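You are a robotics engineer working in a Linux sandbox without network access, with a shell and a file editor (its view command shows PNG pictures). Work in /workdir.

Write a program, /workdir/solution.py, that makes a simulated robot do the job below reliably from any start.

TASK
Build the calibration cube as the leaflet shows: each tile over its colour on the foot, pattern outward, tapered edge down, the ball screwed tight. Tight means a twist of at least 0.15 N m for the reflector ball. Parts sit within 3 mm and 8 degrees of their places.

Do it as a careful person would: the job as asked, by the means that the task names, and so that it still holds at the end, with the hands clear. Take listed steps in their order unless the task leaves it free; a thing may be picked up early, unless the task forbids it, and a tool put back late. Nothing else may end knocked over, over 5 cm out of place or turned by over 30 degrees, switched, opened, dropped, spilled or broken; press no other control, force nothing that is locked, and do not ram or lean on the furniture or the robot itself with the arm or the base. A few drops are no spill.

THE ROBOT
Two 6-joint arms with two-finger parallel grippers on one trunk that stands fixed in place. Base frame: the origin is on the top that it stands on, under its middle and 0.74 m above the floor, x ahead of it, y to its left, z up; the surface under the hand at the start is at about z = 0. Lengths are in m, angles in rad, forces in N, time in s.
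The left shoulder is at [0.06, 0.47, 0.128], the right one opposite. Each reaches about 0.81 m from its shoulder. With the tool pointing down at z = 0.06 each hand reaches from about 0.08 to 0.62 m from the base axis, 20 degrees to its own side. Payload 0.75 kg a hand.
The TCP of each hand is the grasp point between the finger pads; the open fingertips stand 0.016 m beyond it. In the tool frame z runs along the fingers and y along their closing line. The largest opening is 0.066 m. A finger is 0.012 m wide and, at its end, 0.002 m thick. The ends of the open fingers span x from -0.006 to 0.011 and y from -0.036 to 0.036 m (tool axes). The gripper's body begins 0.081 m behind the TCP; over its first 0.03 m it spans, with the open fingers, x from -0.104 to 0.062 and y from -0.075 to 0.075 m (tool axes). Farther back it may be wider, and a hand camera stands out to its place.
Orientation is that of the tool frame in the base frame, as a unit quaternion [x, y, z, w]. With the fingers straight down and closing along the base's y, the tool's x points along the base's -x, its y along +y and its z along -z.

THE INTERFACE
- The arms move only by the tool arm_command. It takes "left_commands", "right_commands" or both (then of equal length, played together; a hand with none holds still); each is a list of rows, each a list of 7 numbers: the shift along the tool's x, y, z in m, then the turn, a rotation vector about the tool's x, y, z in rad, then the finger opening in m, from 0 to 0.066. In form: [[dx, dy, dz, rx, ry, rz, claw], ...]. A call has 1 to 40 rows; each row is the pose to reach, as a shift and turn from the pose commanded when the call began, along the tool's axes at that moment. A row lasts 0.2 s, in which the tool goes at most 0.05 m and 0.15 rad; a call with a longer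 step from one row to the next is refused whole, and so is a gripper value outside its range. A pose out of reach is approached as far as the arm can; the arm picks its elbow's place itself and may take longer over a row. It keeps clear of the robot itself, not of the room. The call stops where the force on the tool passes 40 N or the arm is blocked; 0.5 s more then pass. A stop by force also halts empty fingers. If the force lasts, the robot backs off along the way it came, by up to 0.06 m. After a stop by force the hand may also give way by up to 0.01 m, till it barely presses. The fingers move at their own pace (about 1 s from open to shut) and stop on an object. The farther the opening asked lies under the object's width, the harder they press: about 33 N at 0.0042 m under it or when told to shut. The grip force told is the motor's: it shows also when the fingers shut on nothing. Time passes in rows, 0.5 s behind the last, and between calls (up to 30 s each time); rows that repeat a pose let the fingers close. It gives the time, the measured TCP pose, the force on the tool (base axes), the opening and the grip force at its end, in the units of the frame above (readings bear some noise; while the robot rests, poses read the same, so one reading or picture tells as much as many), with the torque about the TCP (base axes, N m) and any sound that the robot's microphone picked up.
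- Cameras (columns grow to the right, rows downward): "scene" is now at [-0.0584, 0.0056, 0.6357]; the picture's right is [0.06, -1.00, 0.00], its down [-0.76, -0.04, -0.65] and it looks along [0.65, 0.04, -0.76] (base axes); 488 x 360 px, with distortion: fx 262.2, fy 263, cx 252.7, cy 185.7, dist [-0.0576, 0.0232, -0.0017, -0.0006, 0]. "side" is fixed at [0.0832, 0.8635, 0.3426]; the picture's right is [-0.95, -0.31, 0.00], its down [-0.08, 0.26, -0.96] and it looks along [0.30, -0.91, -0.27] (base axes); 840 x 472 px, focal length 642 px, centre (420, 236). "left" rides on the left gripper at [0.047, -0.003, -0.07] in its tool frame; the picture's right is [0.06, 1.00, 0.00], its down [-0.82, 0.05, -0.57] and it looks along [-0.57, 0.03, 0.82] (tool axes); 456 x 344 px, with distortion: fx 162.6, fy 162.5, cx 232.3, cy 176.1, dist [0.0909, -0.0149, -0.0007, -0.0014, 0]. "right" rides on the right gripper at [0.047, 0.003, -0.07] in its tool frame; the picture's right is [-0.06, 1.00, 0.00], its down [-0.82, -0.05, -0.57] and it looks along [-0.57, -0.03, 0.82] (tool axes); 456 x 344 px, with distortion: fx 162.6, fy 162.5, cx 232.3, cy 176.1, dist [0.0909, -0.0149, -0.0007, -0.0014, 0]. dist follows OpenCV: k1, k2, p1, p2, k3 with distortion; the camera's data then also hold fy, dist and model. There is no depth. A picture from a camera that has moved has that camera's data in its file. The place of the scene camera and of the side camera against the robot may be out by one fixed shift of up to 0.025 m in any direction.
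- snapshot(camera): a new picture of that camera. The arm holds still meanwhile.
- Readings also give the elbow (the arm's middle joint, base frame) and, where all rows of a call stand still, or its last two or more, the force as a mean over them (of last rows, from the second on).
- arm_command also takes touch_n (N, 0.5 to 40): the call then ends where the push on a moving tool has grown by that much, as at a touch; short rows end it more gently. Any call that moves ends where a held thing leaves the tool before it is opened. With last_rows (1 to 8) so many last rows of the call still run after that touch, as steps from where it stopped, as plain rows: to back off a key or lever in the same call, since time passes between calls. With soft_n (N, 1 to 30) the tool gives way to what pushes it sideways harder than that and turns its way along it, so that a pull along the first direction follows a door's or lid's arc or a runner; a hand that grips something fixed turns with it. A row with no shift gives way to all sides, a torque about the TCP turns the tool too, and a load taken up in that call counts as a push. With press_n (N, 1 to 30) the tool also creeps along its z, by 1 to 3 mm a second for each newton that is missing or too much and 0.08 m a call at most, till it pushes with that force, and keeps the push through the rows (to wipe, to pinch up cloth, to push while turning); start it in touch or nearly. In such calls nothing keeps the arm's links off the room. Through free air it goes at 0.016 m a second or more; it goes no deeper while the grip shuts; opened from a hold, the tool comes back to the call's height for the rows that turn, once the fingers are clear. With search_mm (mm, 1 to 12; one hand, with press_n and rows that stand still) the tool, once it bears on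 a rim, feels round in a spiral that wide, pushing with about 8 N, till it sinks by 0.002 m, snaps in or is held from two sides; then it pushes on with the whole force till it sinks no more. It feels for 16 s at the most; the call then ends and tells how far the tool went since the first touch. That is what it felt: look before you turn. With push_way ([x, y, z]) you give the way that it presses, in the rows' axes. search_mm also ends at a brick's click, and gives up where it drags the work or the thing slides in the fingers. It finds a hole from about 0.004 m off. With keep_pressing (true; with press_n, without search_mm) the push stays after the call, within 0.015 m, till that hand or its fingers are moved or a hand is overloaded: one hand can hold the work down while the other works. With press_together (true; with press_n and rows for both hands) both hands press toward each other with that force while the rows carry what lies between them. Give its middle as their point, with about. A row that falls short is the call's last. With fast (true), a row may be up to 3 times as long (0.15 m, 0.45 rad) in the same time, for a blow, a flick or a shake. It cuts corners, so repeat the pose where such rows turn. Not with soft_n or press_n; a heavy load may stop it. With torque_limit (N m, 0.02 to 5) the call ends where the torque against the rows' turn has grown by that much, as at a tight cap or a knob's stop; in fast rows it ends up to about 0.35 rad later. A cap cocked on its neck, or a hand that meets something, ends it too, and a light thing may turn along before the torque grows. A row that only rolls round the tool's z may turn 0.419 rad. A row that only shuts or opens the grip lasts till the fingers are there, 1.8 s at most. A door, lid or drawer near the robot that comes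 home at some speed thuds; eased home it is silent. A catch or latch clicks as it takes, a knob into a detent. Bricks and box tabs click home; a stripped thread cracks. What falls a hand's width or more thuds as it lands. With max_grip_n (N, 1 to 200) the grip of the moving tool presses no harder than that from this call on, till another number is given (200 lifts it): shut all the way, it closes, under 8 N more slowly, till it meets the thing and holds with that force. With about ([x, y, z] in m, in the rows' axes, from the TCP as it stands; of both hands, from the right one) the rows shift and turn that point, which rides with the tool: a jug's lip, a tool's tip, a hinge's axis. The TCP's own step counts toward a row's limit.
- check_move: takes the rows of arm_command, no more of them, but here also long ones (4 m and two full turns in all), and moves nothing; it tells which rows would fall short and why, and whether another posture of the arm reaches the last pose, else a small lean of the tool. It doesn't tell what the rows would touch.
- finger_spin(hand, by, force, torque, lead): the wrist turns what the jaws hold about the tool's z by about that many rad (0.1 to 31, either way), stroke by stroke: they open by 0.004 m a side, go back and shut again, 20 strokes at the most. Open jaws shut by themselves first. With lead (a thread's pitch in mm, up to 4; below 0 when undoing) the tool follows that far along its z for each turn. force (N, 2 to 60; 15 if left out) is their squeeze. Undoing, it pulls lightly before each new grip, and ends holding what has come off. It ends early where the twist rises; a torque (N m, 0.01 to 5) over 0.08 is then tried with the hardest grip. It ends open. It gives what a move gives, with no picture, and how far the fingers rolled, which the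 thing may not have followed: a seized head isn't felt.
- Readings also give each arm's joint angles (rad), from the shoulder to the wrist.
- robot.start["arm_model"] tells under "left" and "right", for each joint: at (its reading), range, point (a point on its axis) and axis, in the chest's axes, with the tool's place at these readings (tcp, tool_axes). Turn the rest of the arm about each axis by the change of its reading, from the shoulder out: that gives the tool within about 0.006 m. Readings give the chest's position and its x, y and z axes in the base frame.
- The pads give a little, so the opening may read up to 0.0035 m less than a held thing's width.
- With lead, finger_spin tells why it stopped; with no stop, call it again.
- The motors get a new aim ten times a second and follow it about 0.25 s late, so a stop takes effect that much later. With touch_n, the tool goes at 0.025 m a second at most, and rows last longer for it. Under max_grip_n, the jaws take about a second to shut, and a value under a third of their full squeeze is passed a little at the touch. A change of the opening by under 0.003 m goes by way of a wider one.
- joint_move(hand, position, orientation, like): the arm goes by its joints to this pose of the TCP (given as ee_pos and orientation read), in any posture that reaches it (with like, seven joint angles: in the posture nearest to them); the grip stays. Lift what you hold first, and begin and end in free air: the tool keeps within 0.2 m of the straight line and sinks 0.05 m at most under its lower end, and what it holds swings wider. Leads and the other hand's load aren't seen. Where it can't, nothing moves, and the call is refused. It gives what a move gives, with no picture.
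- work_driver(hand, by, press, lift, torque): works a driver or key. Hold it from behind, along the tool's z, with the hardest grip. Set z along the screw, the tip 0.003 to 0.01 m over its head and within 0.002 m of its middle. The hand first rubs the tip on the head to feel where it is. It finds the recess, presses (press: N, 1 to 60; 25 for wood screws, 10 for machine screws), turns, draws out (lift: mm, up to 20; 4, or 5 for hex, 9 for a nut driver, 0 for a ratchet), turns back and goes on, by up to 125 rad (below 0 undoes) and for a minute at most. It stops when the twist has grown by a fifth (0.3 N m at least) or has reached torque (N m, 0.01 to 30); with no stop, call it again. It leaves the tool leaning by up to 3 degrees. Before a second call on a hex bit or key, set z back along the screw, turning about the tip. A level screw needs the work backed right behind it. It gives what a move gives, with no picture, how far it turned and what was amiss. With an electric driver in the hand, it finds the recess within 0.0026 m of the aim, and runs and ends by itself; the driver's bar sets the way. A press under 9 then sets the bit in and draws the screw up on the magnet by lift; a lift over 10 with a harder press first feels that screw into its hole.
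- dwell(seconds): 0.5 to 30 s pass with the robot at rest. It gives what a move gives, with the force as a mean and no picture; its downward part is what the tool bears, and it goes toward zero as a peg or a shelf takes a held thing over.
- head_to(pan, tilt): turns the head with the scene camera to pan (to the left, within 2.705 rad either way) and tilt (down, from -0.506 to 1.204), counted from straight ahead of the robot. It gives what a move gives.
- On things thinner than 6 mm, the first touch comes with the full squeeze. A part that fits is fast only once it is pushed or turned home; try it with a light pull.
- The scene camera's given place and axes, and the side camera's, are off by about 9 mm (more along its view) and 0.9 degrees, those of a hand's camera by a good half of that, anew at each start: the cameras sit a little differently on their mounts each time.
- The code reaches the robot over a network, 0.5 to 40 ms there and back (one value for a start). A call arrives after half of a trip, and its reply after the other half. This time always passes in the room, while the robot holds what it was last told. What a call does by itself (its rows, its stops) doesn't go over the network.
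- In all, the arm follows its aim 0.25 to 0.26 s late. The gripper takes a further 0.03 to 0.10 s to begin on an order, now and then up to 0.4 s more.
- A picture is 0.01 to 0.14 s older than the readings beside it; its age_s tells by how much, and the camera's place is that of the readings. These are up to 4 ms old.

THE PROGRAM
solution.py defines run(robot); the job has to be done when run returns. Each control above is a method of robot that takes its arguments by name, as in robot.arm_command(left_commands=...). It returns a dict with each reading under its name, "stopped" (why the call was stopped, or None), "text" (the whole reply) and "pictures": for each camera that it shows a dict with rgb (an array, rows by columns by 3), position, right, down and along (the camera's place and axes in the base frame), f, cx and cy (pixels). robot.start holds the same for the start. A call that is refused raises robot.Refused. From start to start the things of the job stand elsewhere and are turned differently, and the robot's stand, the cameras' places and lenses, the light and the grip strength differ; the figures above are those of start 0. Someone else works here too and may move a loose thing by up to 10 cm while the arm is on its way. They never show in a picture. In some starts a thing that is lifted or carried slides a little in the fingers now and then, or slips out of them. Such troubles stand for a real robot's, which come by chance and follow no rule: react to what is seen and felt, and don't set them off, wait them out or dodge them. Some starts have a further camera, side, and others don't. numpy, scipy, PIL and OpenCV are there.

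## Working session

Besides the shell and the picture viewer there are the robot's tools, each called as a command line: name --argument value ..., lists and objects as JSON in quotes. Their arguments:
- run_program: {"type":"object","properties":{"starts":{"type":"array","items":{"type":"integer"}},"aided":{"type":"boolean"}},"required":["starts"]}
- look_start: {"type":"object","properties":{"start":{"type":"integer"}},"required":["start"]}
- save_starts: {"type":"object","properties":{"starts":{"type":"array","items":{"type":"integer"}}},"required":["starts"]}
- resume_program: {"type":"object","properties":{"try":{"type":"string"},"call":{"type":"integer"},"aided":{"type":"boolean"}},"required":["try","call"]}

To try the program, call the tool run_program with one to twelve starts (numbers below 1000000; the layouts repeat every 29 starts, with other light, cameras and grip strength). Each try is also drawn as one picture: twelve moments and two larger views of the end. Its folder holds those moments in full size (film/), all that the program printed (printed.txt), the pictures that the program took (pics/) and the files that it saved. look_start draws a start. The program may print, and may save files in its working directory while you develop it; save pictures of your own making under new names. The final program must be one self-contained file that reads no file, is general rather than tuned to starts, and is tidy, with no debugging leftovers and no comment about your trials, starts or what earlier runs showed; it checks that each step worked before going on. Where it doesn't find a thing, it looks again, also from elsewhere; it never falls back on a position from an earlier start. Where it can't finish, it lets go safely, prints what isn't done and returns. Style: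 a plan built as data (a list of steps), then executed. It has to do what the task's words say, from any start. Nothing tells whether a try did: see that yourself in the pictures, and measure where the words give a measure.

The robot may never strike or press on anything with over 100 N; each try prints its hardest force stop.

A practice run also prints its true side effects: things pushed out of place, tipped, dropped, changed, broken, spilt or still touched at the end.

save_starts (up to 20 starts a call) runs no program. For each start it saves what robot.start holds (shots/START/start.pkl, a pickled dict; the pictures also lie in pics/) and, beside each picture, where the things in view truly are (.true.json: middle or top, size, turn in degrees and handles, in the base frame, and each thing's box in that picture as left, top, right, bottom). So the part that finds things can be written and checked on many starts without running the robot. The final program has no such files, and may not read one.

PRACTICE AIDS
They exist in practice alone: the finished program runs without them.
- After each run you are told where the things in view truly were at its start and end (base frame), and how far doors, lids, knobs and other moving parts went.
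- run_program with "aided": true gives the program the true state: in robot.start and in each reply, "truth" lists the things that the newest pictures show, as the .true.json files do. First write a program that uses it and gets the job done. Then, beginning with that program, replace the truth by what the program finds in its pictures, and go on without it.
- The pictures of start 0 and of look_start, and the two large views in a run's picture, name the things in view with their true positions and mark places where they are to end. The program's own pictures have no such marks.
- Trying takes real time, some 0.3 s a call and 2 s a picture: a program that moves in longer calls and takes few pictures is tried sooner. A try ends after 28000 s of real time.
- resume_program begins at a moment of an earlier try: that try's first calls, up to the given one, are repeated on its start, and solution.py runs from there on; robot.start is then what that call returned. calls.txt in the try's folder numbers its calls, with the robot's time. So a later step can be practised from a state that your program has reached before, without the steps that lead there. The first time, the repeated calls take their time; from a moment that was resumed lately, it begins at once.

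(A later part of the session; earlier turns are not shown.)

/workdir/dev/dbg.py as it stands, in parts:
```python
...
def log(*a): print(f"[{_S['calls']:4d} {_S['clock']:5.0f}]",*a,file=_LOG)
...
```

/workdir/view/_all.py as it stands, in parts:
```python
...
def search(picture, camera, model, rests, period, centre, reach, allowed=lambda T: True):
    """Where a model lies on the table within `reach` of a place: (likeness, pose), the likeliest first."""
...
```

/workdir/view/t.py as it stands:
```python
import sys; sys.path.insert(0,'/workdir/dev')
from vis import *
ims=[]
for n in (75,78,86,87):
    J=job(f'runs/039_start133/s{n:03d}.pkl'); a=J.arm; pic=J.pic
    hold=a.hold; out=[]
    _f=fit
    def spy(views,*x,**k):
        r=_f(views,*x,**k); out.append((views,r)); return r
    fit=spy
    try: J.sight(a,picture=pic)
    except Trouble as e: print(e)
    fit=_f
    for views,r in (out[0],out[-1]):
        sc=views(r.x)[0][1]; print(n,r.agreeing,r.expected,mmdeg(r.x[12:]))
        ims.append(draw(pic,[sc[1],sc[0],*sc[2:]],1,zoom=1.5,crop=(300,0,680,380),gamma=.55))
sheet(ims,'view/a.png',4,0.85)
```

View /workdir/view/a.png

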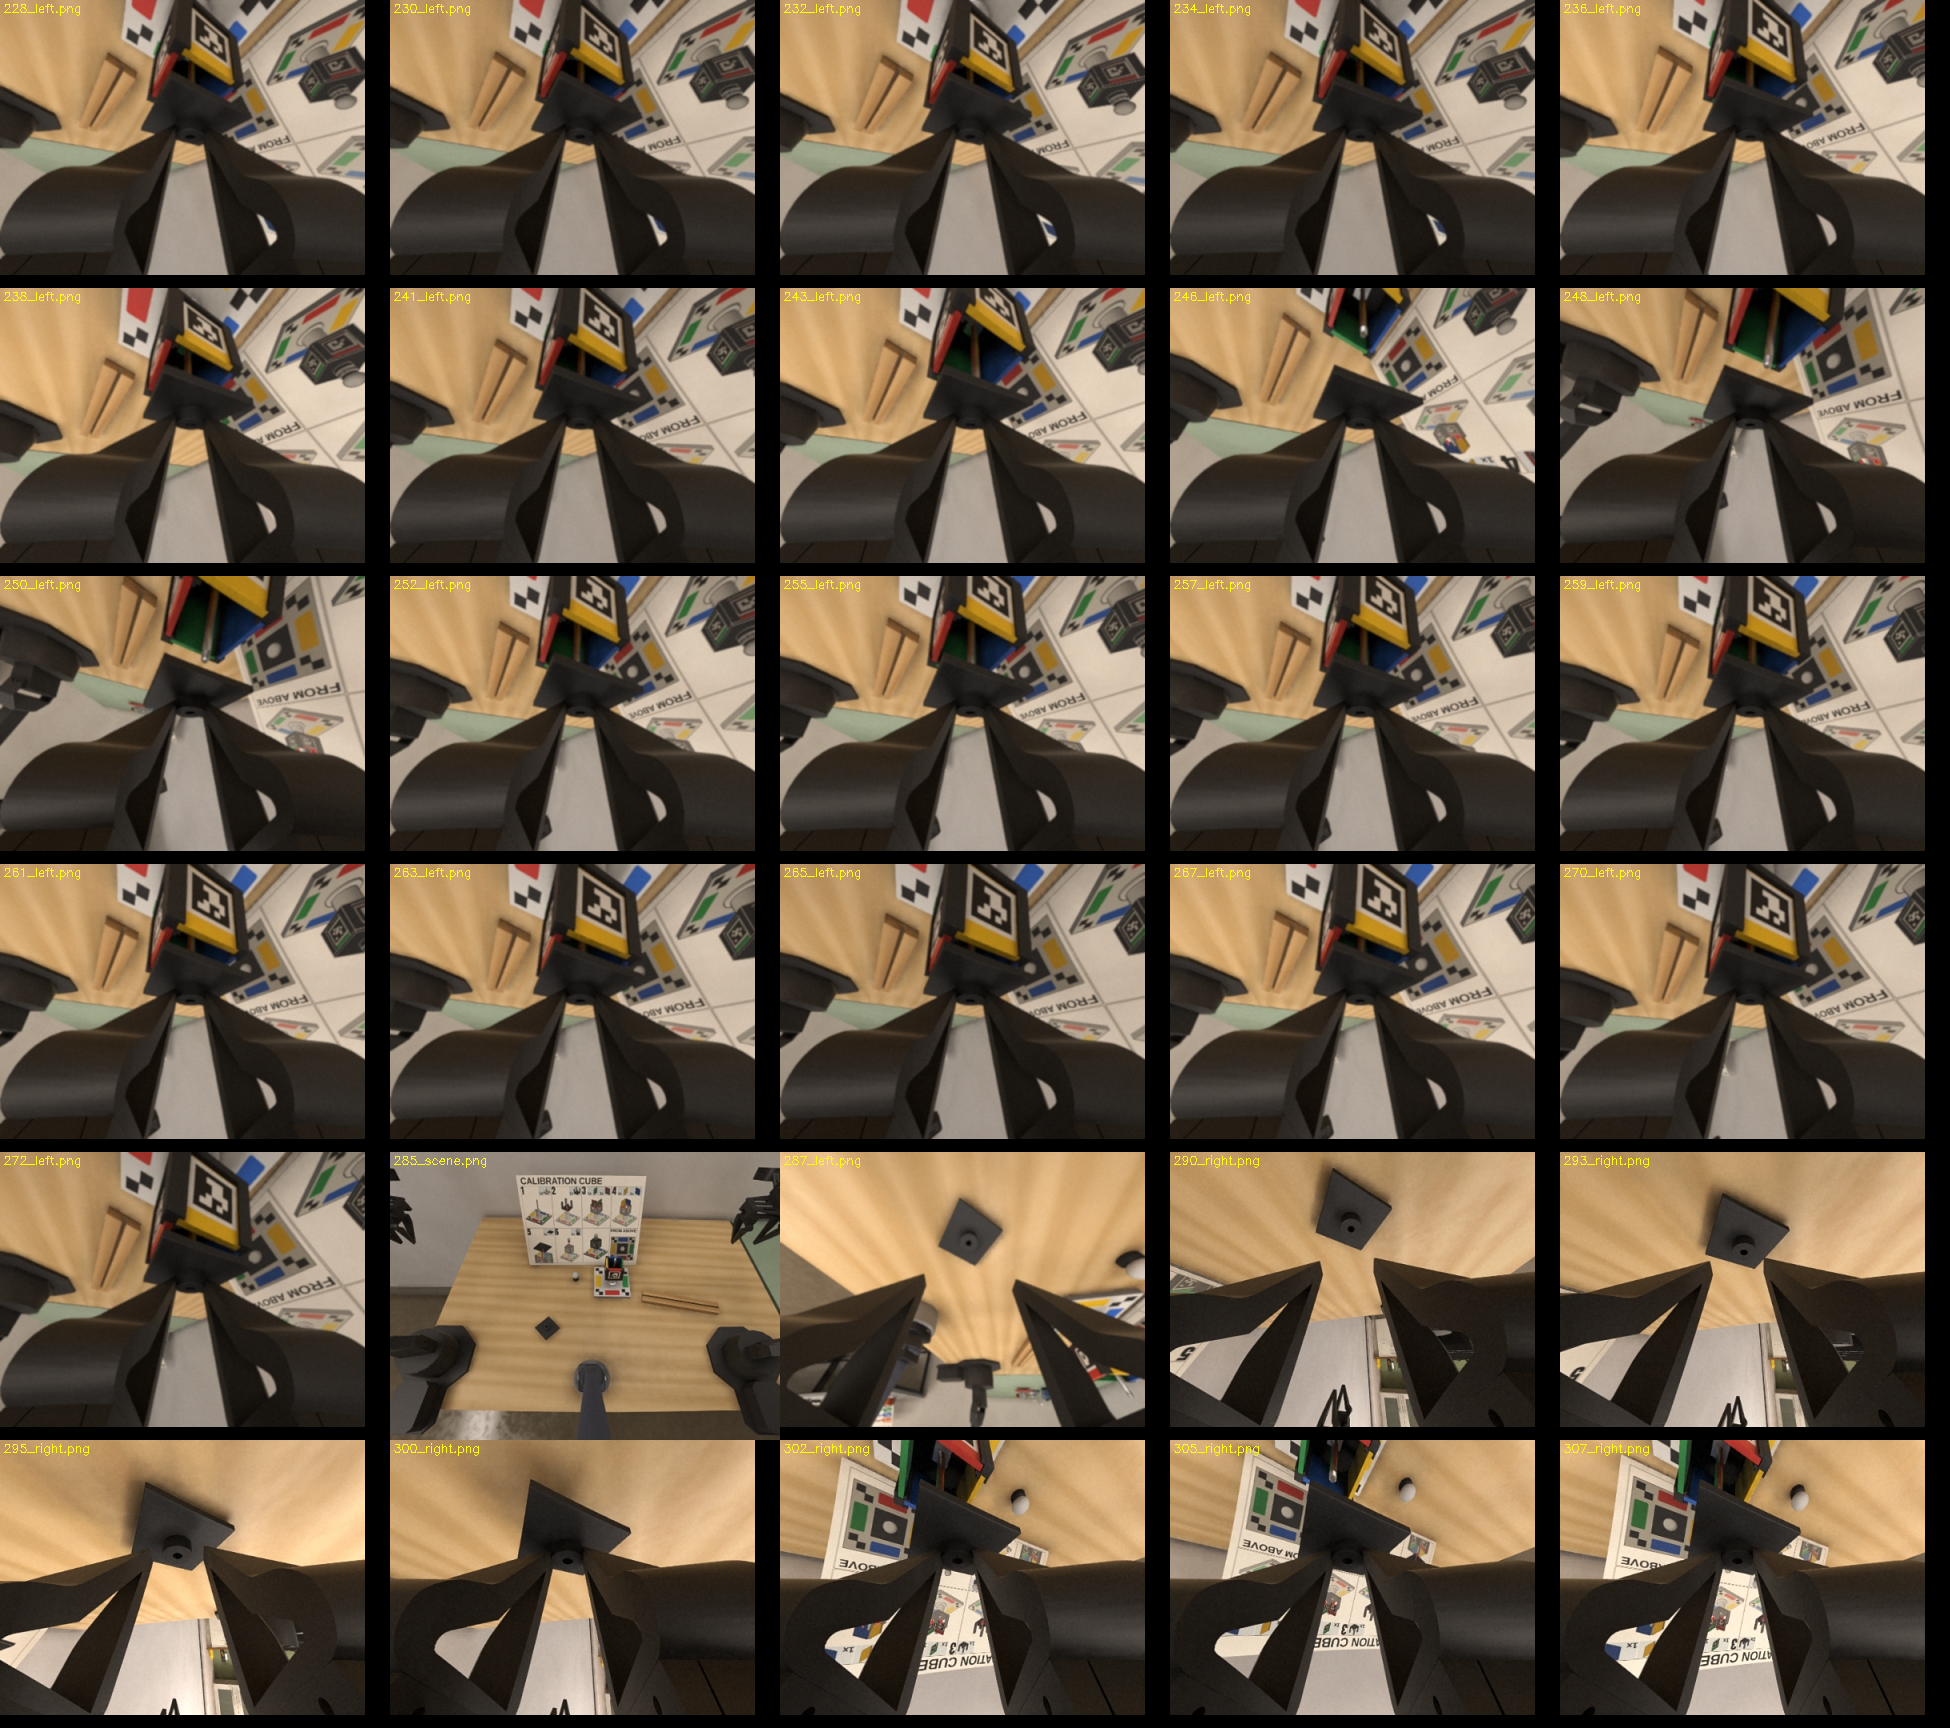

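```bash
cd /workdir; sed -i 's/^    fit=spy/    vis.fit=spy/; s/^    fit=_f/    vis.fit=_f/; s/^from vis import \*/import vis\nfrom vis import */' view/t.py; python3 view/t.py
```

```text
75 [138, 72, 169] [141, 120, 193] [ 0.3   -0.513 -0.62  -1.369  0.065 -0.754]
75 [138, 72, 169] [141, 120, 193] [ 0.3   -0.513 -0.62  -1.369  0.065 -0.754]
78 [152, 53, 191] [155, 103, 204] [ 0.452  0.316 -1.996 -0.666  1.218  0.199]
78 [153, 89, 180] [155, 141, 191] [ 5.202  2.609 -6.804  0.709 -1.489 -0.416]
86 [66, 74, 162] [67, 111, 198] [-0.112 -0.028  0.288 -0.01  -0.275  0.115]
86 [66, 74, 162] [67, 111, 198] [-0.112 -0.028  0.288 -0.01  -0.275  0.115]
87 [88, 66, 191] [91, 115, 235] [ 0.029  0.085 -0.042  0.146 -0.067  0.078]
87 [88, 75, 177] [91, 129, 201] [ 6.401  2.01  -6.948 -0.393 -4.545 -1.236]
```

View /workdir/view/a.png

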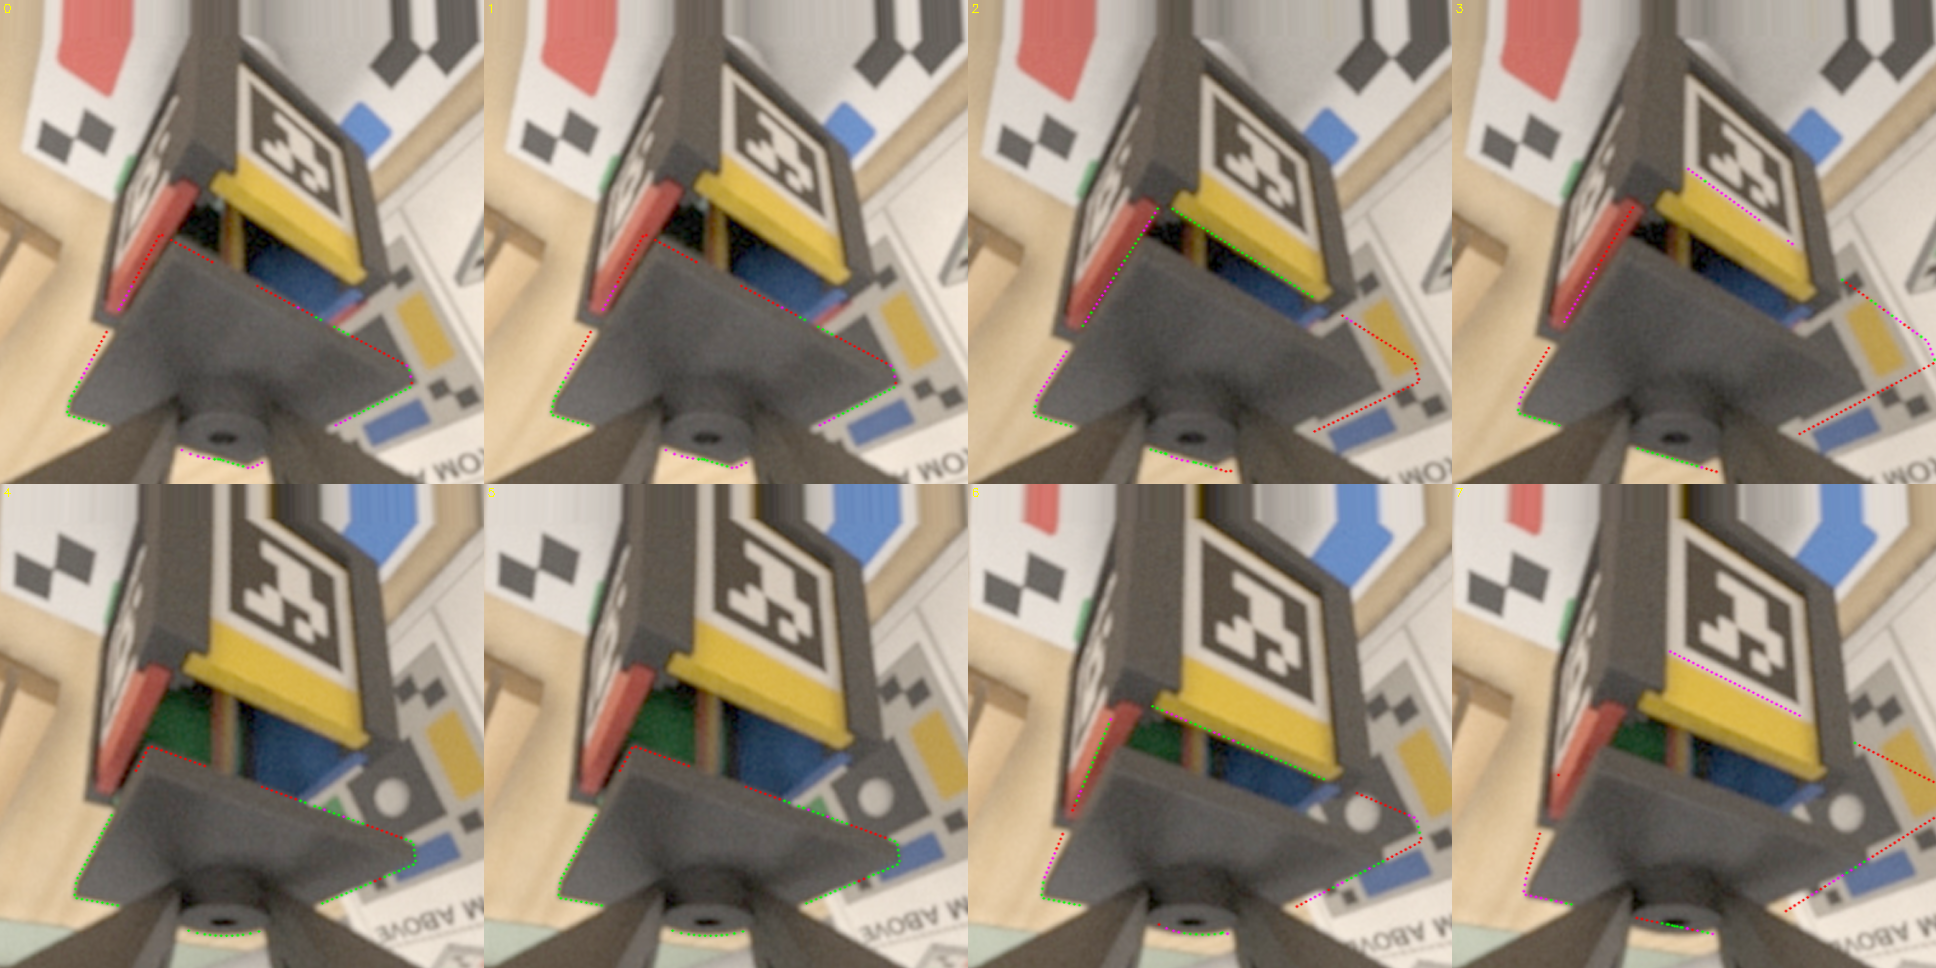

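```bash
cd /workdir; sed -n '/===== 6/,$p' runs/039_start133/log.txt | cut -c1-230 | sed -n '128,165p'; python3 - <<'E'
import re,glob,numpy as np,collections
D=collections.defaultdict(list); W=[]
for f in sorted(glob.glob('runs/03[2347]*/log.txt')+glob.glob('runs/02[689]*/log.txt')):
    st=None; prev=None
    for l in open(f):
        m=re.search(r'===== (\d)',l)
        if m: st=int(m[1])
        m=re.search(r'guided seen \[(.*?)\]',l)
        if m: v=np.array(m[1].split(),float); D[st if st in(1,6,7) else 2].append((round(float(np.hypot(*v[:2])),1),f[5:16]))
        m=re.search(r'fit (s\d+) ((?:\d+/\d+ )+)(\[.*\]) (\[.*\]) (\[.*\])',l)
        if m:
            if prev and prev[1]==m[1] and len(m[2].split())>1: W.append((f[5:16],st,m[1],prev[2],prev[5],'->',m[2],m[5]))
            prev=m
for k,v in D.items(): print(k,len(v),np.percentile([a for a,_ in v],[50,90,99]),sorted(v)[-6:])
for w in W: print(*w)
E
```

```text
[ 251   652]   take lid F [0.3, -2.3, 0.0] Mz 0.0 w 19.6
[ 252   656]       TRUTH cube lid [0.151, 0.136, 0.021] yaw 134.0 tilt 1
[ 253   657]       TRUTH cube lid [0.152, 0.134, 0.039] yaw 134.0 tilt 3
[ 254   657]      measure s097 lid 27 1.0 [-1.7 -4.9  0.  -0.   0.3  2. ] mid [158.7 141.   36.1] tilt 3
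[ 254   657]   check_hold True [  3.4   1.9  28.  -38.8 155.6   6.6]
[ 255   661]       TRUTH cube lid [0.342, -0.057, 0.166] yaw 90.0 tilt 0
[ 255   661]   travel right [ 59.  18.  75. -13.  72.  36.]
[ 256   661]      fit s098 9/66 70/116 12/81 [ 1.1  0.4  1.2 -0.2 -0.3  0.3] [-0.   0.   0.2 -0.1  0.2  0.7] [ 0.3 -0.6 -0.9 -2.3  0.6 -0.7]
[ 256   661]      fit s098 16/71 63/115 24/95 [-0.   2.8  6.6  0.7  0.8 -0.7] [-0.  -0.1 -0.1  0.1  0.   1.7] [-0.7 -0.3 -1.1 -1.4  1.8 -2.3]
[ 256   661]      fit s098 21/270 107/161 6/49 [ 0.1  2.8  1.9  0.9  2.2 -4.5] [-0.  -0.   0.2 -0.  -0.  -0.5] [ 0.6 -0.8 -1.8 -0.3  1.9  0.2]
[ 256   661]      fit s098 34/122 107/145 14/37 [ 8.6  0.8 -0.6 -0.3 -3.7  7. ] [-0.   0.  -0.  -0.  -0.   2.5] [ 0.6 -0.8 -1.9 -0.2  1.9  0.3]
[ 256   661] recover
[ 258   669]       TRUTH cube lid [0.34, -0.058, 0.207] yaw 91.0 tilt 1
[ 258   669] ===== 6 put the lid on
[ 259   669]      measure s099 lid 27 0.87 [-0.1 -0.   0.2 -0.1  0.1  0.4] mid [346.9 -49.6 205.8] tilt 1
[ 259   669]   check_hold True [  3.4   1.9  28.  -38.8 155.6   6.6]
[ 260   672]       TRUTH cube lid [0.342, -0.057, 0.171] yaw 90.0 tilt 1
[ 260   672]   travel right [ 59.  18.  75. -13.  72.  36.]
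[ 261   672]      fit s100 12/80 79/119 6/86 [ 1.4  0.3  2.4 -0.2  0.1 -0.8] [ 0. -0.  0.  0.  0. -1.] [ 0.1  0.1 -0.2 -0.2 -0.  -0.4]
[ 261   672]      fit s100 16/69 59/119 20/91 [2.  3.7 8.8 1.6 0.6 1. ] [-0.1 -0.1  0.2  0.1  0.1 -0.1] [-0.5  0.1 -0.9  0.2  1.2 -2. ]
[ 261   672]      fit s100 19/265 87/157 7/57 [10.5 -3.4  3.1 -0.7 -2.  -0.5] [-0.   0.   0.1  0.   0.   1. ] [ 1.1 -1.6 -3.5 -0.9  2.8  0.2]
[ 261   672]      fit s100 23/109 78/144 6/35 [-1.8  0.1  0.2  1.   1.1  2.8] [0.  0.1 0.1 0.1 0.  0.2] [ 1.  -1.4 -4.9  2.   3.4  0.2]
[ 261   672] recover
[ 263   680]       TRUTH cube lid [0.34, -0.058, 0.216] yaw 91.0 tilt 1
[ 263   680] ===== 6 put the lid on
[ 264   687]       TRUTH cube lid [0.141, -0.187, 0.073] yaw 91.0 tilt 0
[ 264   687]   travel right [ 82. -11. 132. -23.  52.  69.]
[ 265   690]       TRUTH cube lid [0.141, -0.184, 0.017] yaw 91.0 tilt 1
[ 266   691]       TRUTH cube lid [0.141, -0.184, 0.009] yaw 93.0 tilt 0
[ 268   698]   set_down
[ 268   698] recover
[ 271   706] END cpu 143.773089821
1 73 [0.5   0.78  2.512] [(1.0, '034_start61'), (1.1, '029_start21'), (2.2, '029_start21'), (2.2, '034_start60'), (2.4, '034_start60'), (2.8, '029_start21')]
2 435 [0.6   1.3   2.332] [(2.2, '026_start15'), (2.4, '028_start16'), (2.5, '032_start41'), (2.8, '033_start58'), (2.9, '033_start45'), (3.0, '033_start45')]
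6 132 [0.8   1.79  4.676] [(2.5, '034_start59'), (2.7, '034_start59'), (2.8, '033_start64'), (4.4, '033_start64'), (4.8, '034_start66'), (5.1, '034_start66')]
7 30 [1.2  1.84 2.4 ] [(1.5, '033_start55'), (1.6, '033_start57'), (1.8, '033_start55'), (2.2, '032_start44'), (2.4, '026_start9/'), (2.4, '034_start61')]
026_start11 5 s081 185/185 1/7 61/79  [-0.   0.   0.3  0.  -0.   0. ] -> 185/185 5/11 60/72  [ 0.7  0.5  7.4  0.1  0.1 -0.6]
026_start11 5 s082 183/183 6/6 79/97  [-0.2  0.   1.2 -0.  -0.1 -0.2] -> 183/183 9/9 80/98  [ 0.5 -0.2  2.7 -0.3 -0.2 -0.1]
026_start12 5 s069 185/185 6/10 66/74  [-0.3  0.   3.9 -0.  -0.3 -0.2] -> 185/185 9/13 65/73  [-0.5 -0.1  3.1  0.1 -0.8 -0.9]
026_start15 5 s074 194/194 5/9 70/77  [-0.4  0.   3.8 -0.  -0.3 -0.2] -> 194/194 8/11 67/74  [ 0.7  0.3  4.6 -0.  -0.9 -1.8]
026_start15 6 s084 243/244 50/109 145/147  [ 1.2 -0.2 -1.5  2.2  0.9 -2. ] -> 243/244 84/87 152/154  [-0.3 -0.2 -0.2 -1.2 -0.8 -6.8]
026_start15 7 s102 121/124 26/48 144/147  [ 0.3 -0.1 -0.3  0.  -0.1 -0. ] -> 121/124 26/49 145/148  [ 0.3 -0.1 -0.3  0.  -0.3 -0. ]
026_start15 7 s103 113/114 25/49 145/148  [ 0.2 -0.  -0.3  0.  -0.  -0. ] -> 113/114 26/47 145/148  [ 0.2  0.  -0.2  0.1 -0.2 -0. ]
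026_start15 7 s104 117/119 24/48 147/150  [ 0.1 -0.2 -0.3  0.  -0.1 -0. ] -> 117/119 24/48 147/150  [ 0.1 -0.2 -0.3  0.  -0.3  0. ]
026_start9/ 5 s085 191/191 8/10 69/83  [-0.1  0.1  3.4 -0.1 -0.1 -0.4] -> 190/190 8/10 65/78  [ 0.4  0.4  5.5 -0.1  0.5  0.5]
026_start9/ 7 s108 96/101 32/57 137/139  [ 0.1 -0.  -0.1 -0.   0.1  0. ] -> 98/101 32/57 137/139  [ 0.3 -0.  -0.2  0.   0.6 -0. ]
028_start16 5 s099 201/201 8/10 85/91  [-0.2  0.   2.1 -0.1 -0.2 -0.7] -> 201/201 11/12 87/92  [ 0.2  0.1  4.1 -0.4  0.7 -1.3]
028_start16 7 s133 8/9 53/69 20/21  [ 0.5 -0.   0.3  0.1 -0.3 -0. ] -> 10/11 56/71 22/22  [ 0.5 -0.   0.3  0.1 -1.6 -0. ]
028_start16 7 s133 10/11 56/71 22/22  [ 0.5 -0.   0.3  0.1 -1.6 -0. ] -> 45/199 37/56 15/37  [ 0.8 -0.1  0.1  0.2 -0.7 -0.1]
028_start16 7 s133 45/199 37/56 15/37  [ 0.8 -0.1  0.1  0.2 -0.7 -0.1] -> 46/197 38/57 16/35  [ 0.6 -0.1  0.2  0.2 -0.7 -0.1]
028_start16 7 s135 186/186 2/36 64/64  [-0.  -0.1  3.   0.   0.   0. ] -> 186/186 3/27 64/64  [ 0.2  0.3 -9.6 -0.1  0.  -0.2]
028_start16 7 s136 194/194 1/36 40/40  [-0.  -0.1 -0.6  0.1 -0.   0. ] -> 194/194 8/32 42/42  [ 0.3 -0.9 -9.   0.2  0.2  0.3]
028_start17 5 s081 186/186 10/10 97/103  [ 0.2  0.1  0.5 -0.   0.1 -0.1] -> 187/187 10/10 96/100  [ 0.6  0.3  0.5  0.1 -0.3 -0.2]
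032_start40 5 s082 186/186 7/9 67/77  [-0.2  0.   2.6 -0.1 -0.2 -0.3] -> 186/186 9/10 65/75  [ 0.5  0.5  4.9 -0.7  0.4  0.2]
032_start41 5 s079 202/202 4/10 72/85  [-0.4  0.   3.8  0.1 -0.4  0.4] -> 202/202 6/12 70/81  [ 0.4  0.3  5.1 -0.1 -0.3 -1.4]
032_start43 3 s042 188/188 9/11 79/83  [ 0.3 -0.1  0.3 -0.   0.3 -0.6] -> 188/188 8/10 80/84  [ 0.5 -0.2  0.3 -0.1  0.2 -0.6]
032_start43 5 s124 74/74 60/76 30/52  [ 0.1 -0.1 -0.3  0.4  0.   0.2] -> 74/74 60/78 29/52  [ 0.1 -0.2 -0.3  1.  -0.1  0.4]
032_start43 5 s130 78/78 61/81 30/51  [ 0.1  0.1 -0.  -0.5  0.2 -0.2] -> 78/78 61/81 30/51  [ 0.   0.2 -0.2 -1.1 -0.2 -0.4]
032_start44 5 s070 188/188 8/10 74/79  [-0.5 -0.1  2.1 -0.  -0.5 -0.3] -> 188/188 10/10 70/74  [ 0.3  0.5  4.5 -1.2  0.3  0.1]
032_start44 7 s095 185/186 3/34 31/31  [-0.3  0.  -0.   0.  -0.1  0. ] -> 185/186 7/26 31/31  [ -2.6   0.4 -13.1  -0.1  -1.2  -0. ]
032_start44 7 s096 188/188 2/38 31/31  [ 0.  -0.1  1.3  0.   0.   0. ] -> 188/188 9/28 31/31  [  0.2  -3.  -12.    1.4   0.2  -0.6]
032_start44 7 s103 0/0 24/61 77/77  [-0.  -0.2  0.4 -0.   0.   0. ] -> 0/0 24/60 77/77  [ 0.  -0.2  0.3 -0.1  0.3  0.1]
032_start44 7 s104 0/0 23/61 100/100  [-0. -0. -0. -0.  0.  0.] -> 0/0 23/60 99/99  [ 0.1 -0.  -0.1 -0.1  0.3  0.1]
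032_start45 5 s066 21/31 143/143 22/135  [-0.3 -0.   0.5  0.1 -0.   0.2] -> 23/26 144/146 119/126  [ 0.1  0.  -0.2  0.1  0.   0.2]
032_start46 3 s046 177/177 8/10 74/81  [ 0.2 -0.1 -0.  -0.   0.2 -0.4] -> 177/177 8/10 69/75  [ 0.4 -0.2 -0.  -0.1  0.  -0.6]
032_start46 5 s069 188/192 6/11 78/99  [-0.2 -0.1 -0.5  0.1 -0.2 -0. ] -> 188/192 6/11 79/99  [-0.2 -0.1 -0.6  0.1 -0.2  0.1]
032_start46 7 s105 126/128 31/53 152/153  [ 0.2 -0.1 -0.2 -0.   0.   0. ] -> 126/128 31/53 152/153  [ 0.3 -0.2 -0.3  0.   0.3  0. ]
032_start46 7 s107 98/100 29/54 140/141  [-0.3  0.1  0.4  0.  -0.1 -0. ] -> 98/100 29/52 140/141  [-0.4  0.1  0.4  0.1 -0.5 -0.1]
032_start46 7 s108 127/130 29/53 139/140  [ 0.6 -0.  -0.5  0.  -0.  -0. ] -> 127/129 28/52 141/142  [ 0.6 -0.  -0.6  0.   0.  -0. ]
033_start43 3 s047 241/243 175/221 53/89  [-0.1  0.   0.3  0.5  0.2  0.3] -> 241/243 176/220 54/89  [-0.2  0.   0.3  0.6  0.2  0.4]
033_start43 3 s054 189/189 9/11 82/86  [ 0.2 -0.1  0.3 -0.   0.2 -0.4] -> 189/189 10/11 81/86  [ 0.4 -0.2  0.2 -0.1 -0.  -0.4]
033_start43 5 s083 193/193 5/10 64/77  [-0.4  0.   3.8 -0.  -0.3 -0.1] -> 192/192 8/11 62/73  [ 0.2  0.3  5.1 -0.3 -0.3 -1.4]
033_start45 2 s033 233/238 305/339 52/91  [-0.  -0.   0.  -0.1 -0.  -0. ] -> 234/238 307/341 54/89  [-0.  -0.   0.  -0.1 -0.  -0. ]
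033_start45 2 s034 239/249 300/333 50/91  [-0.   0.   0.   0.1  0.  -0. ] -> 239/250 302/335 46/86  [-0.  0.  0.  0.  0. -0.]
033_start45 5 s086 197/197 2/10 80/91  [-0.  -0.  -0.2  0.  -0.  -0.1] -> 197/197 5/12 76/86  [ 0.5  0.5 -0.2 -0.5  0.1  0.8]
033_start55 2 s029 224/228 250/257 44/77  [-0.   0.   0.   0.1  0.1  0.1] -> 219/225 249/256 55/82  [-0.   0.   0.   0.1  0.1  0.1]
033_start55 2 s031 225/230 249/256 47/82  [ 0.  0. -0. -0.  0. -0.] -> 225/230 249/256 49/83  [ 0.  0. -0. -0.  0. -0.]
033_start55 5 s070 67/67 65/70 38/70  [ 0.  -0.  -0.1  0.1  0.   0.1] -> 66/66 65/70 39/70  [ 0.  -0.1 -0.   0.5  0.   0.2]
033_start55 5 s071 72/72 51/71 48/104  [ 0.  -0.  -0.1  0.  -0.1 -0.1] -> 71/71 61/65 50/78  [ 0.1  0.1 -0.1 -0.6  0.  -0.3]
033_start55 5 s072 67/67 52/72 46/110  [-0.1  0.  -0.   0.  -0.  -0.1] -> 67/67 45/62 52/90  [ 0.   0.   0.  -0.1  0.2 -0.1]
033_start55 5 s073 199/199 1/9 73/83  [-0.   0.   0.9 -0.  -0.  -0. ] -> 199/199 7/14 68/77  [-0.1  0.1  4.3  0.3 -0.6  1.2]
033_start57 5 s067 185/185 5/10 73/80  [-0.3  0.   3.6 -0.  -0.3 -0.2] -> 185/185 7/10 70/77  [ 0.6  0.5  5.2 -0.1 -0.3 -0.4]
033_start58 5 s094 188/188 7/7 83/90  [-0.  -0.   0.6  0.1 -0.1  0.4] -> 188/188 8/8 83/90  [-0.3 -0.   0.3  0.1  0.1  0.8]
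033_start64 5 s087 187/187 2/9 72/81  [-0.1 -0.  -0.   0.  -0.1  0.1] -> 187/187 2/10 71/80  [-0.1 -0.   0.1  0.  -0.1 -0.2]
034_start55 5 s089 197/197 5/10 70/79  [-0.5 -0.   4.1  0.  -0.4  0.2] -> 197/197 7/11 67/76  [ 0.1  0.1  5.  -0.  -0.3 -1.1]
034_start58 5 s072 196/196 8/10 77/83  [-0.3  0.   3.1 -0.  -0.3 -0. ] -> 196/196 12/12 73/79  [ 1.   0.6  4.8 -0.5 -0.5  0.2]
034_start59 4 s062 203/204 11/11 101/107  [-0.1  0.   0.2  0.  -0.1  0.3] -> 203/204 11/11 101/107  [-0.1  0.   0.2  0.  -0.1  0.3]
034_start60 5 s077 188/188 3/9 71/85  [-0.2 -0.1 -1.1  0.  -0.1 -0. ] -> 188/188 5/10 68/79  [-0.3  0.   4.3  0.  -0.4  0.1]
034_start61 4 s060 196/196 10/12 88/88  [-0.2  0.1  0.4  0.2 -0.3  1.9] -> 196/196 6/8 86/88  [-0.2  0.  -4.3 -0.1  2.5 -0.6]
034_start61 5 s071 198/198 8/10 72/78  [-0.3  0.   3.1 -0.1 -0.3 -0.5] -> 198/198 12/12 68/74  [ 0.5  0.3  5.5  0.6  0.3 -1.1]
034_start66 5 s078 189/189 5/10 73/78  [-0.4 -0.   3.9  0.  -0.4  0.2] -> 189/189 8/13 71/77  [-0.3  0.   3.8  0.2 -0.8  0.3]
034_start66 7 s106 194/194 16/35 56/57  [ 0.   0.1 -1.7  0.1  0.  -0. ] -> 194/194 20/45 56/57  [-1.2 -0.4  9.1  0.5 -2.  -0.5]
037_start13 3 s045 190/190 10/10 83/84  [ 0.4 -0.2  0.3  0.1  0.3  0.2] -> 190/190 10/11 82/83  [ 1.  -0.4  0.4 -0.1 -0.1  0.6]
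```

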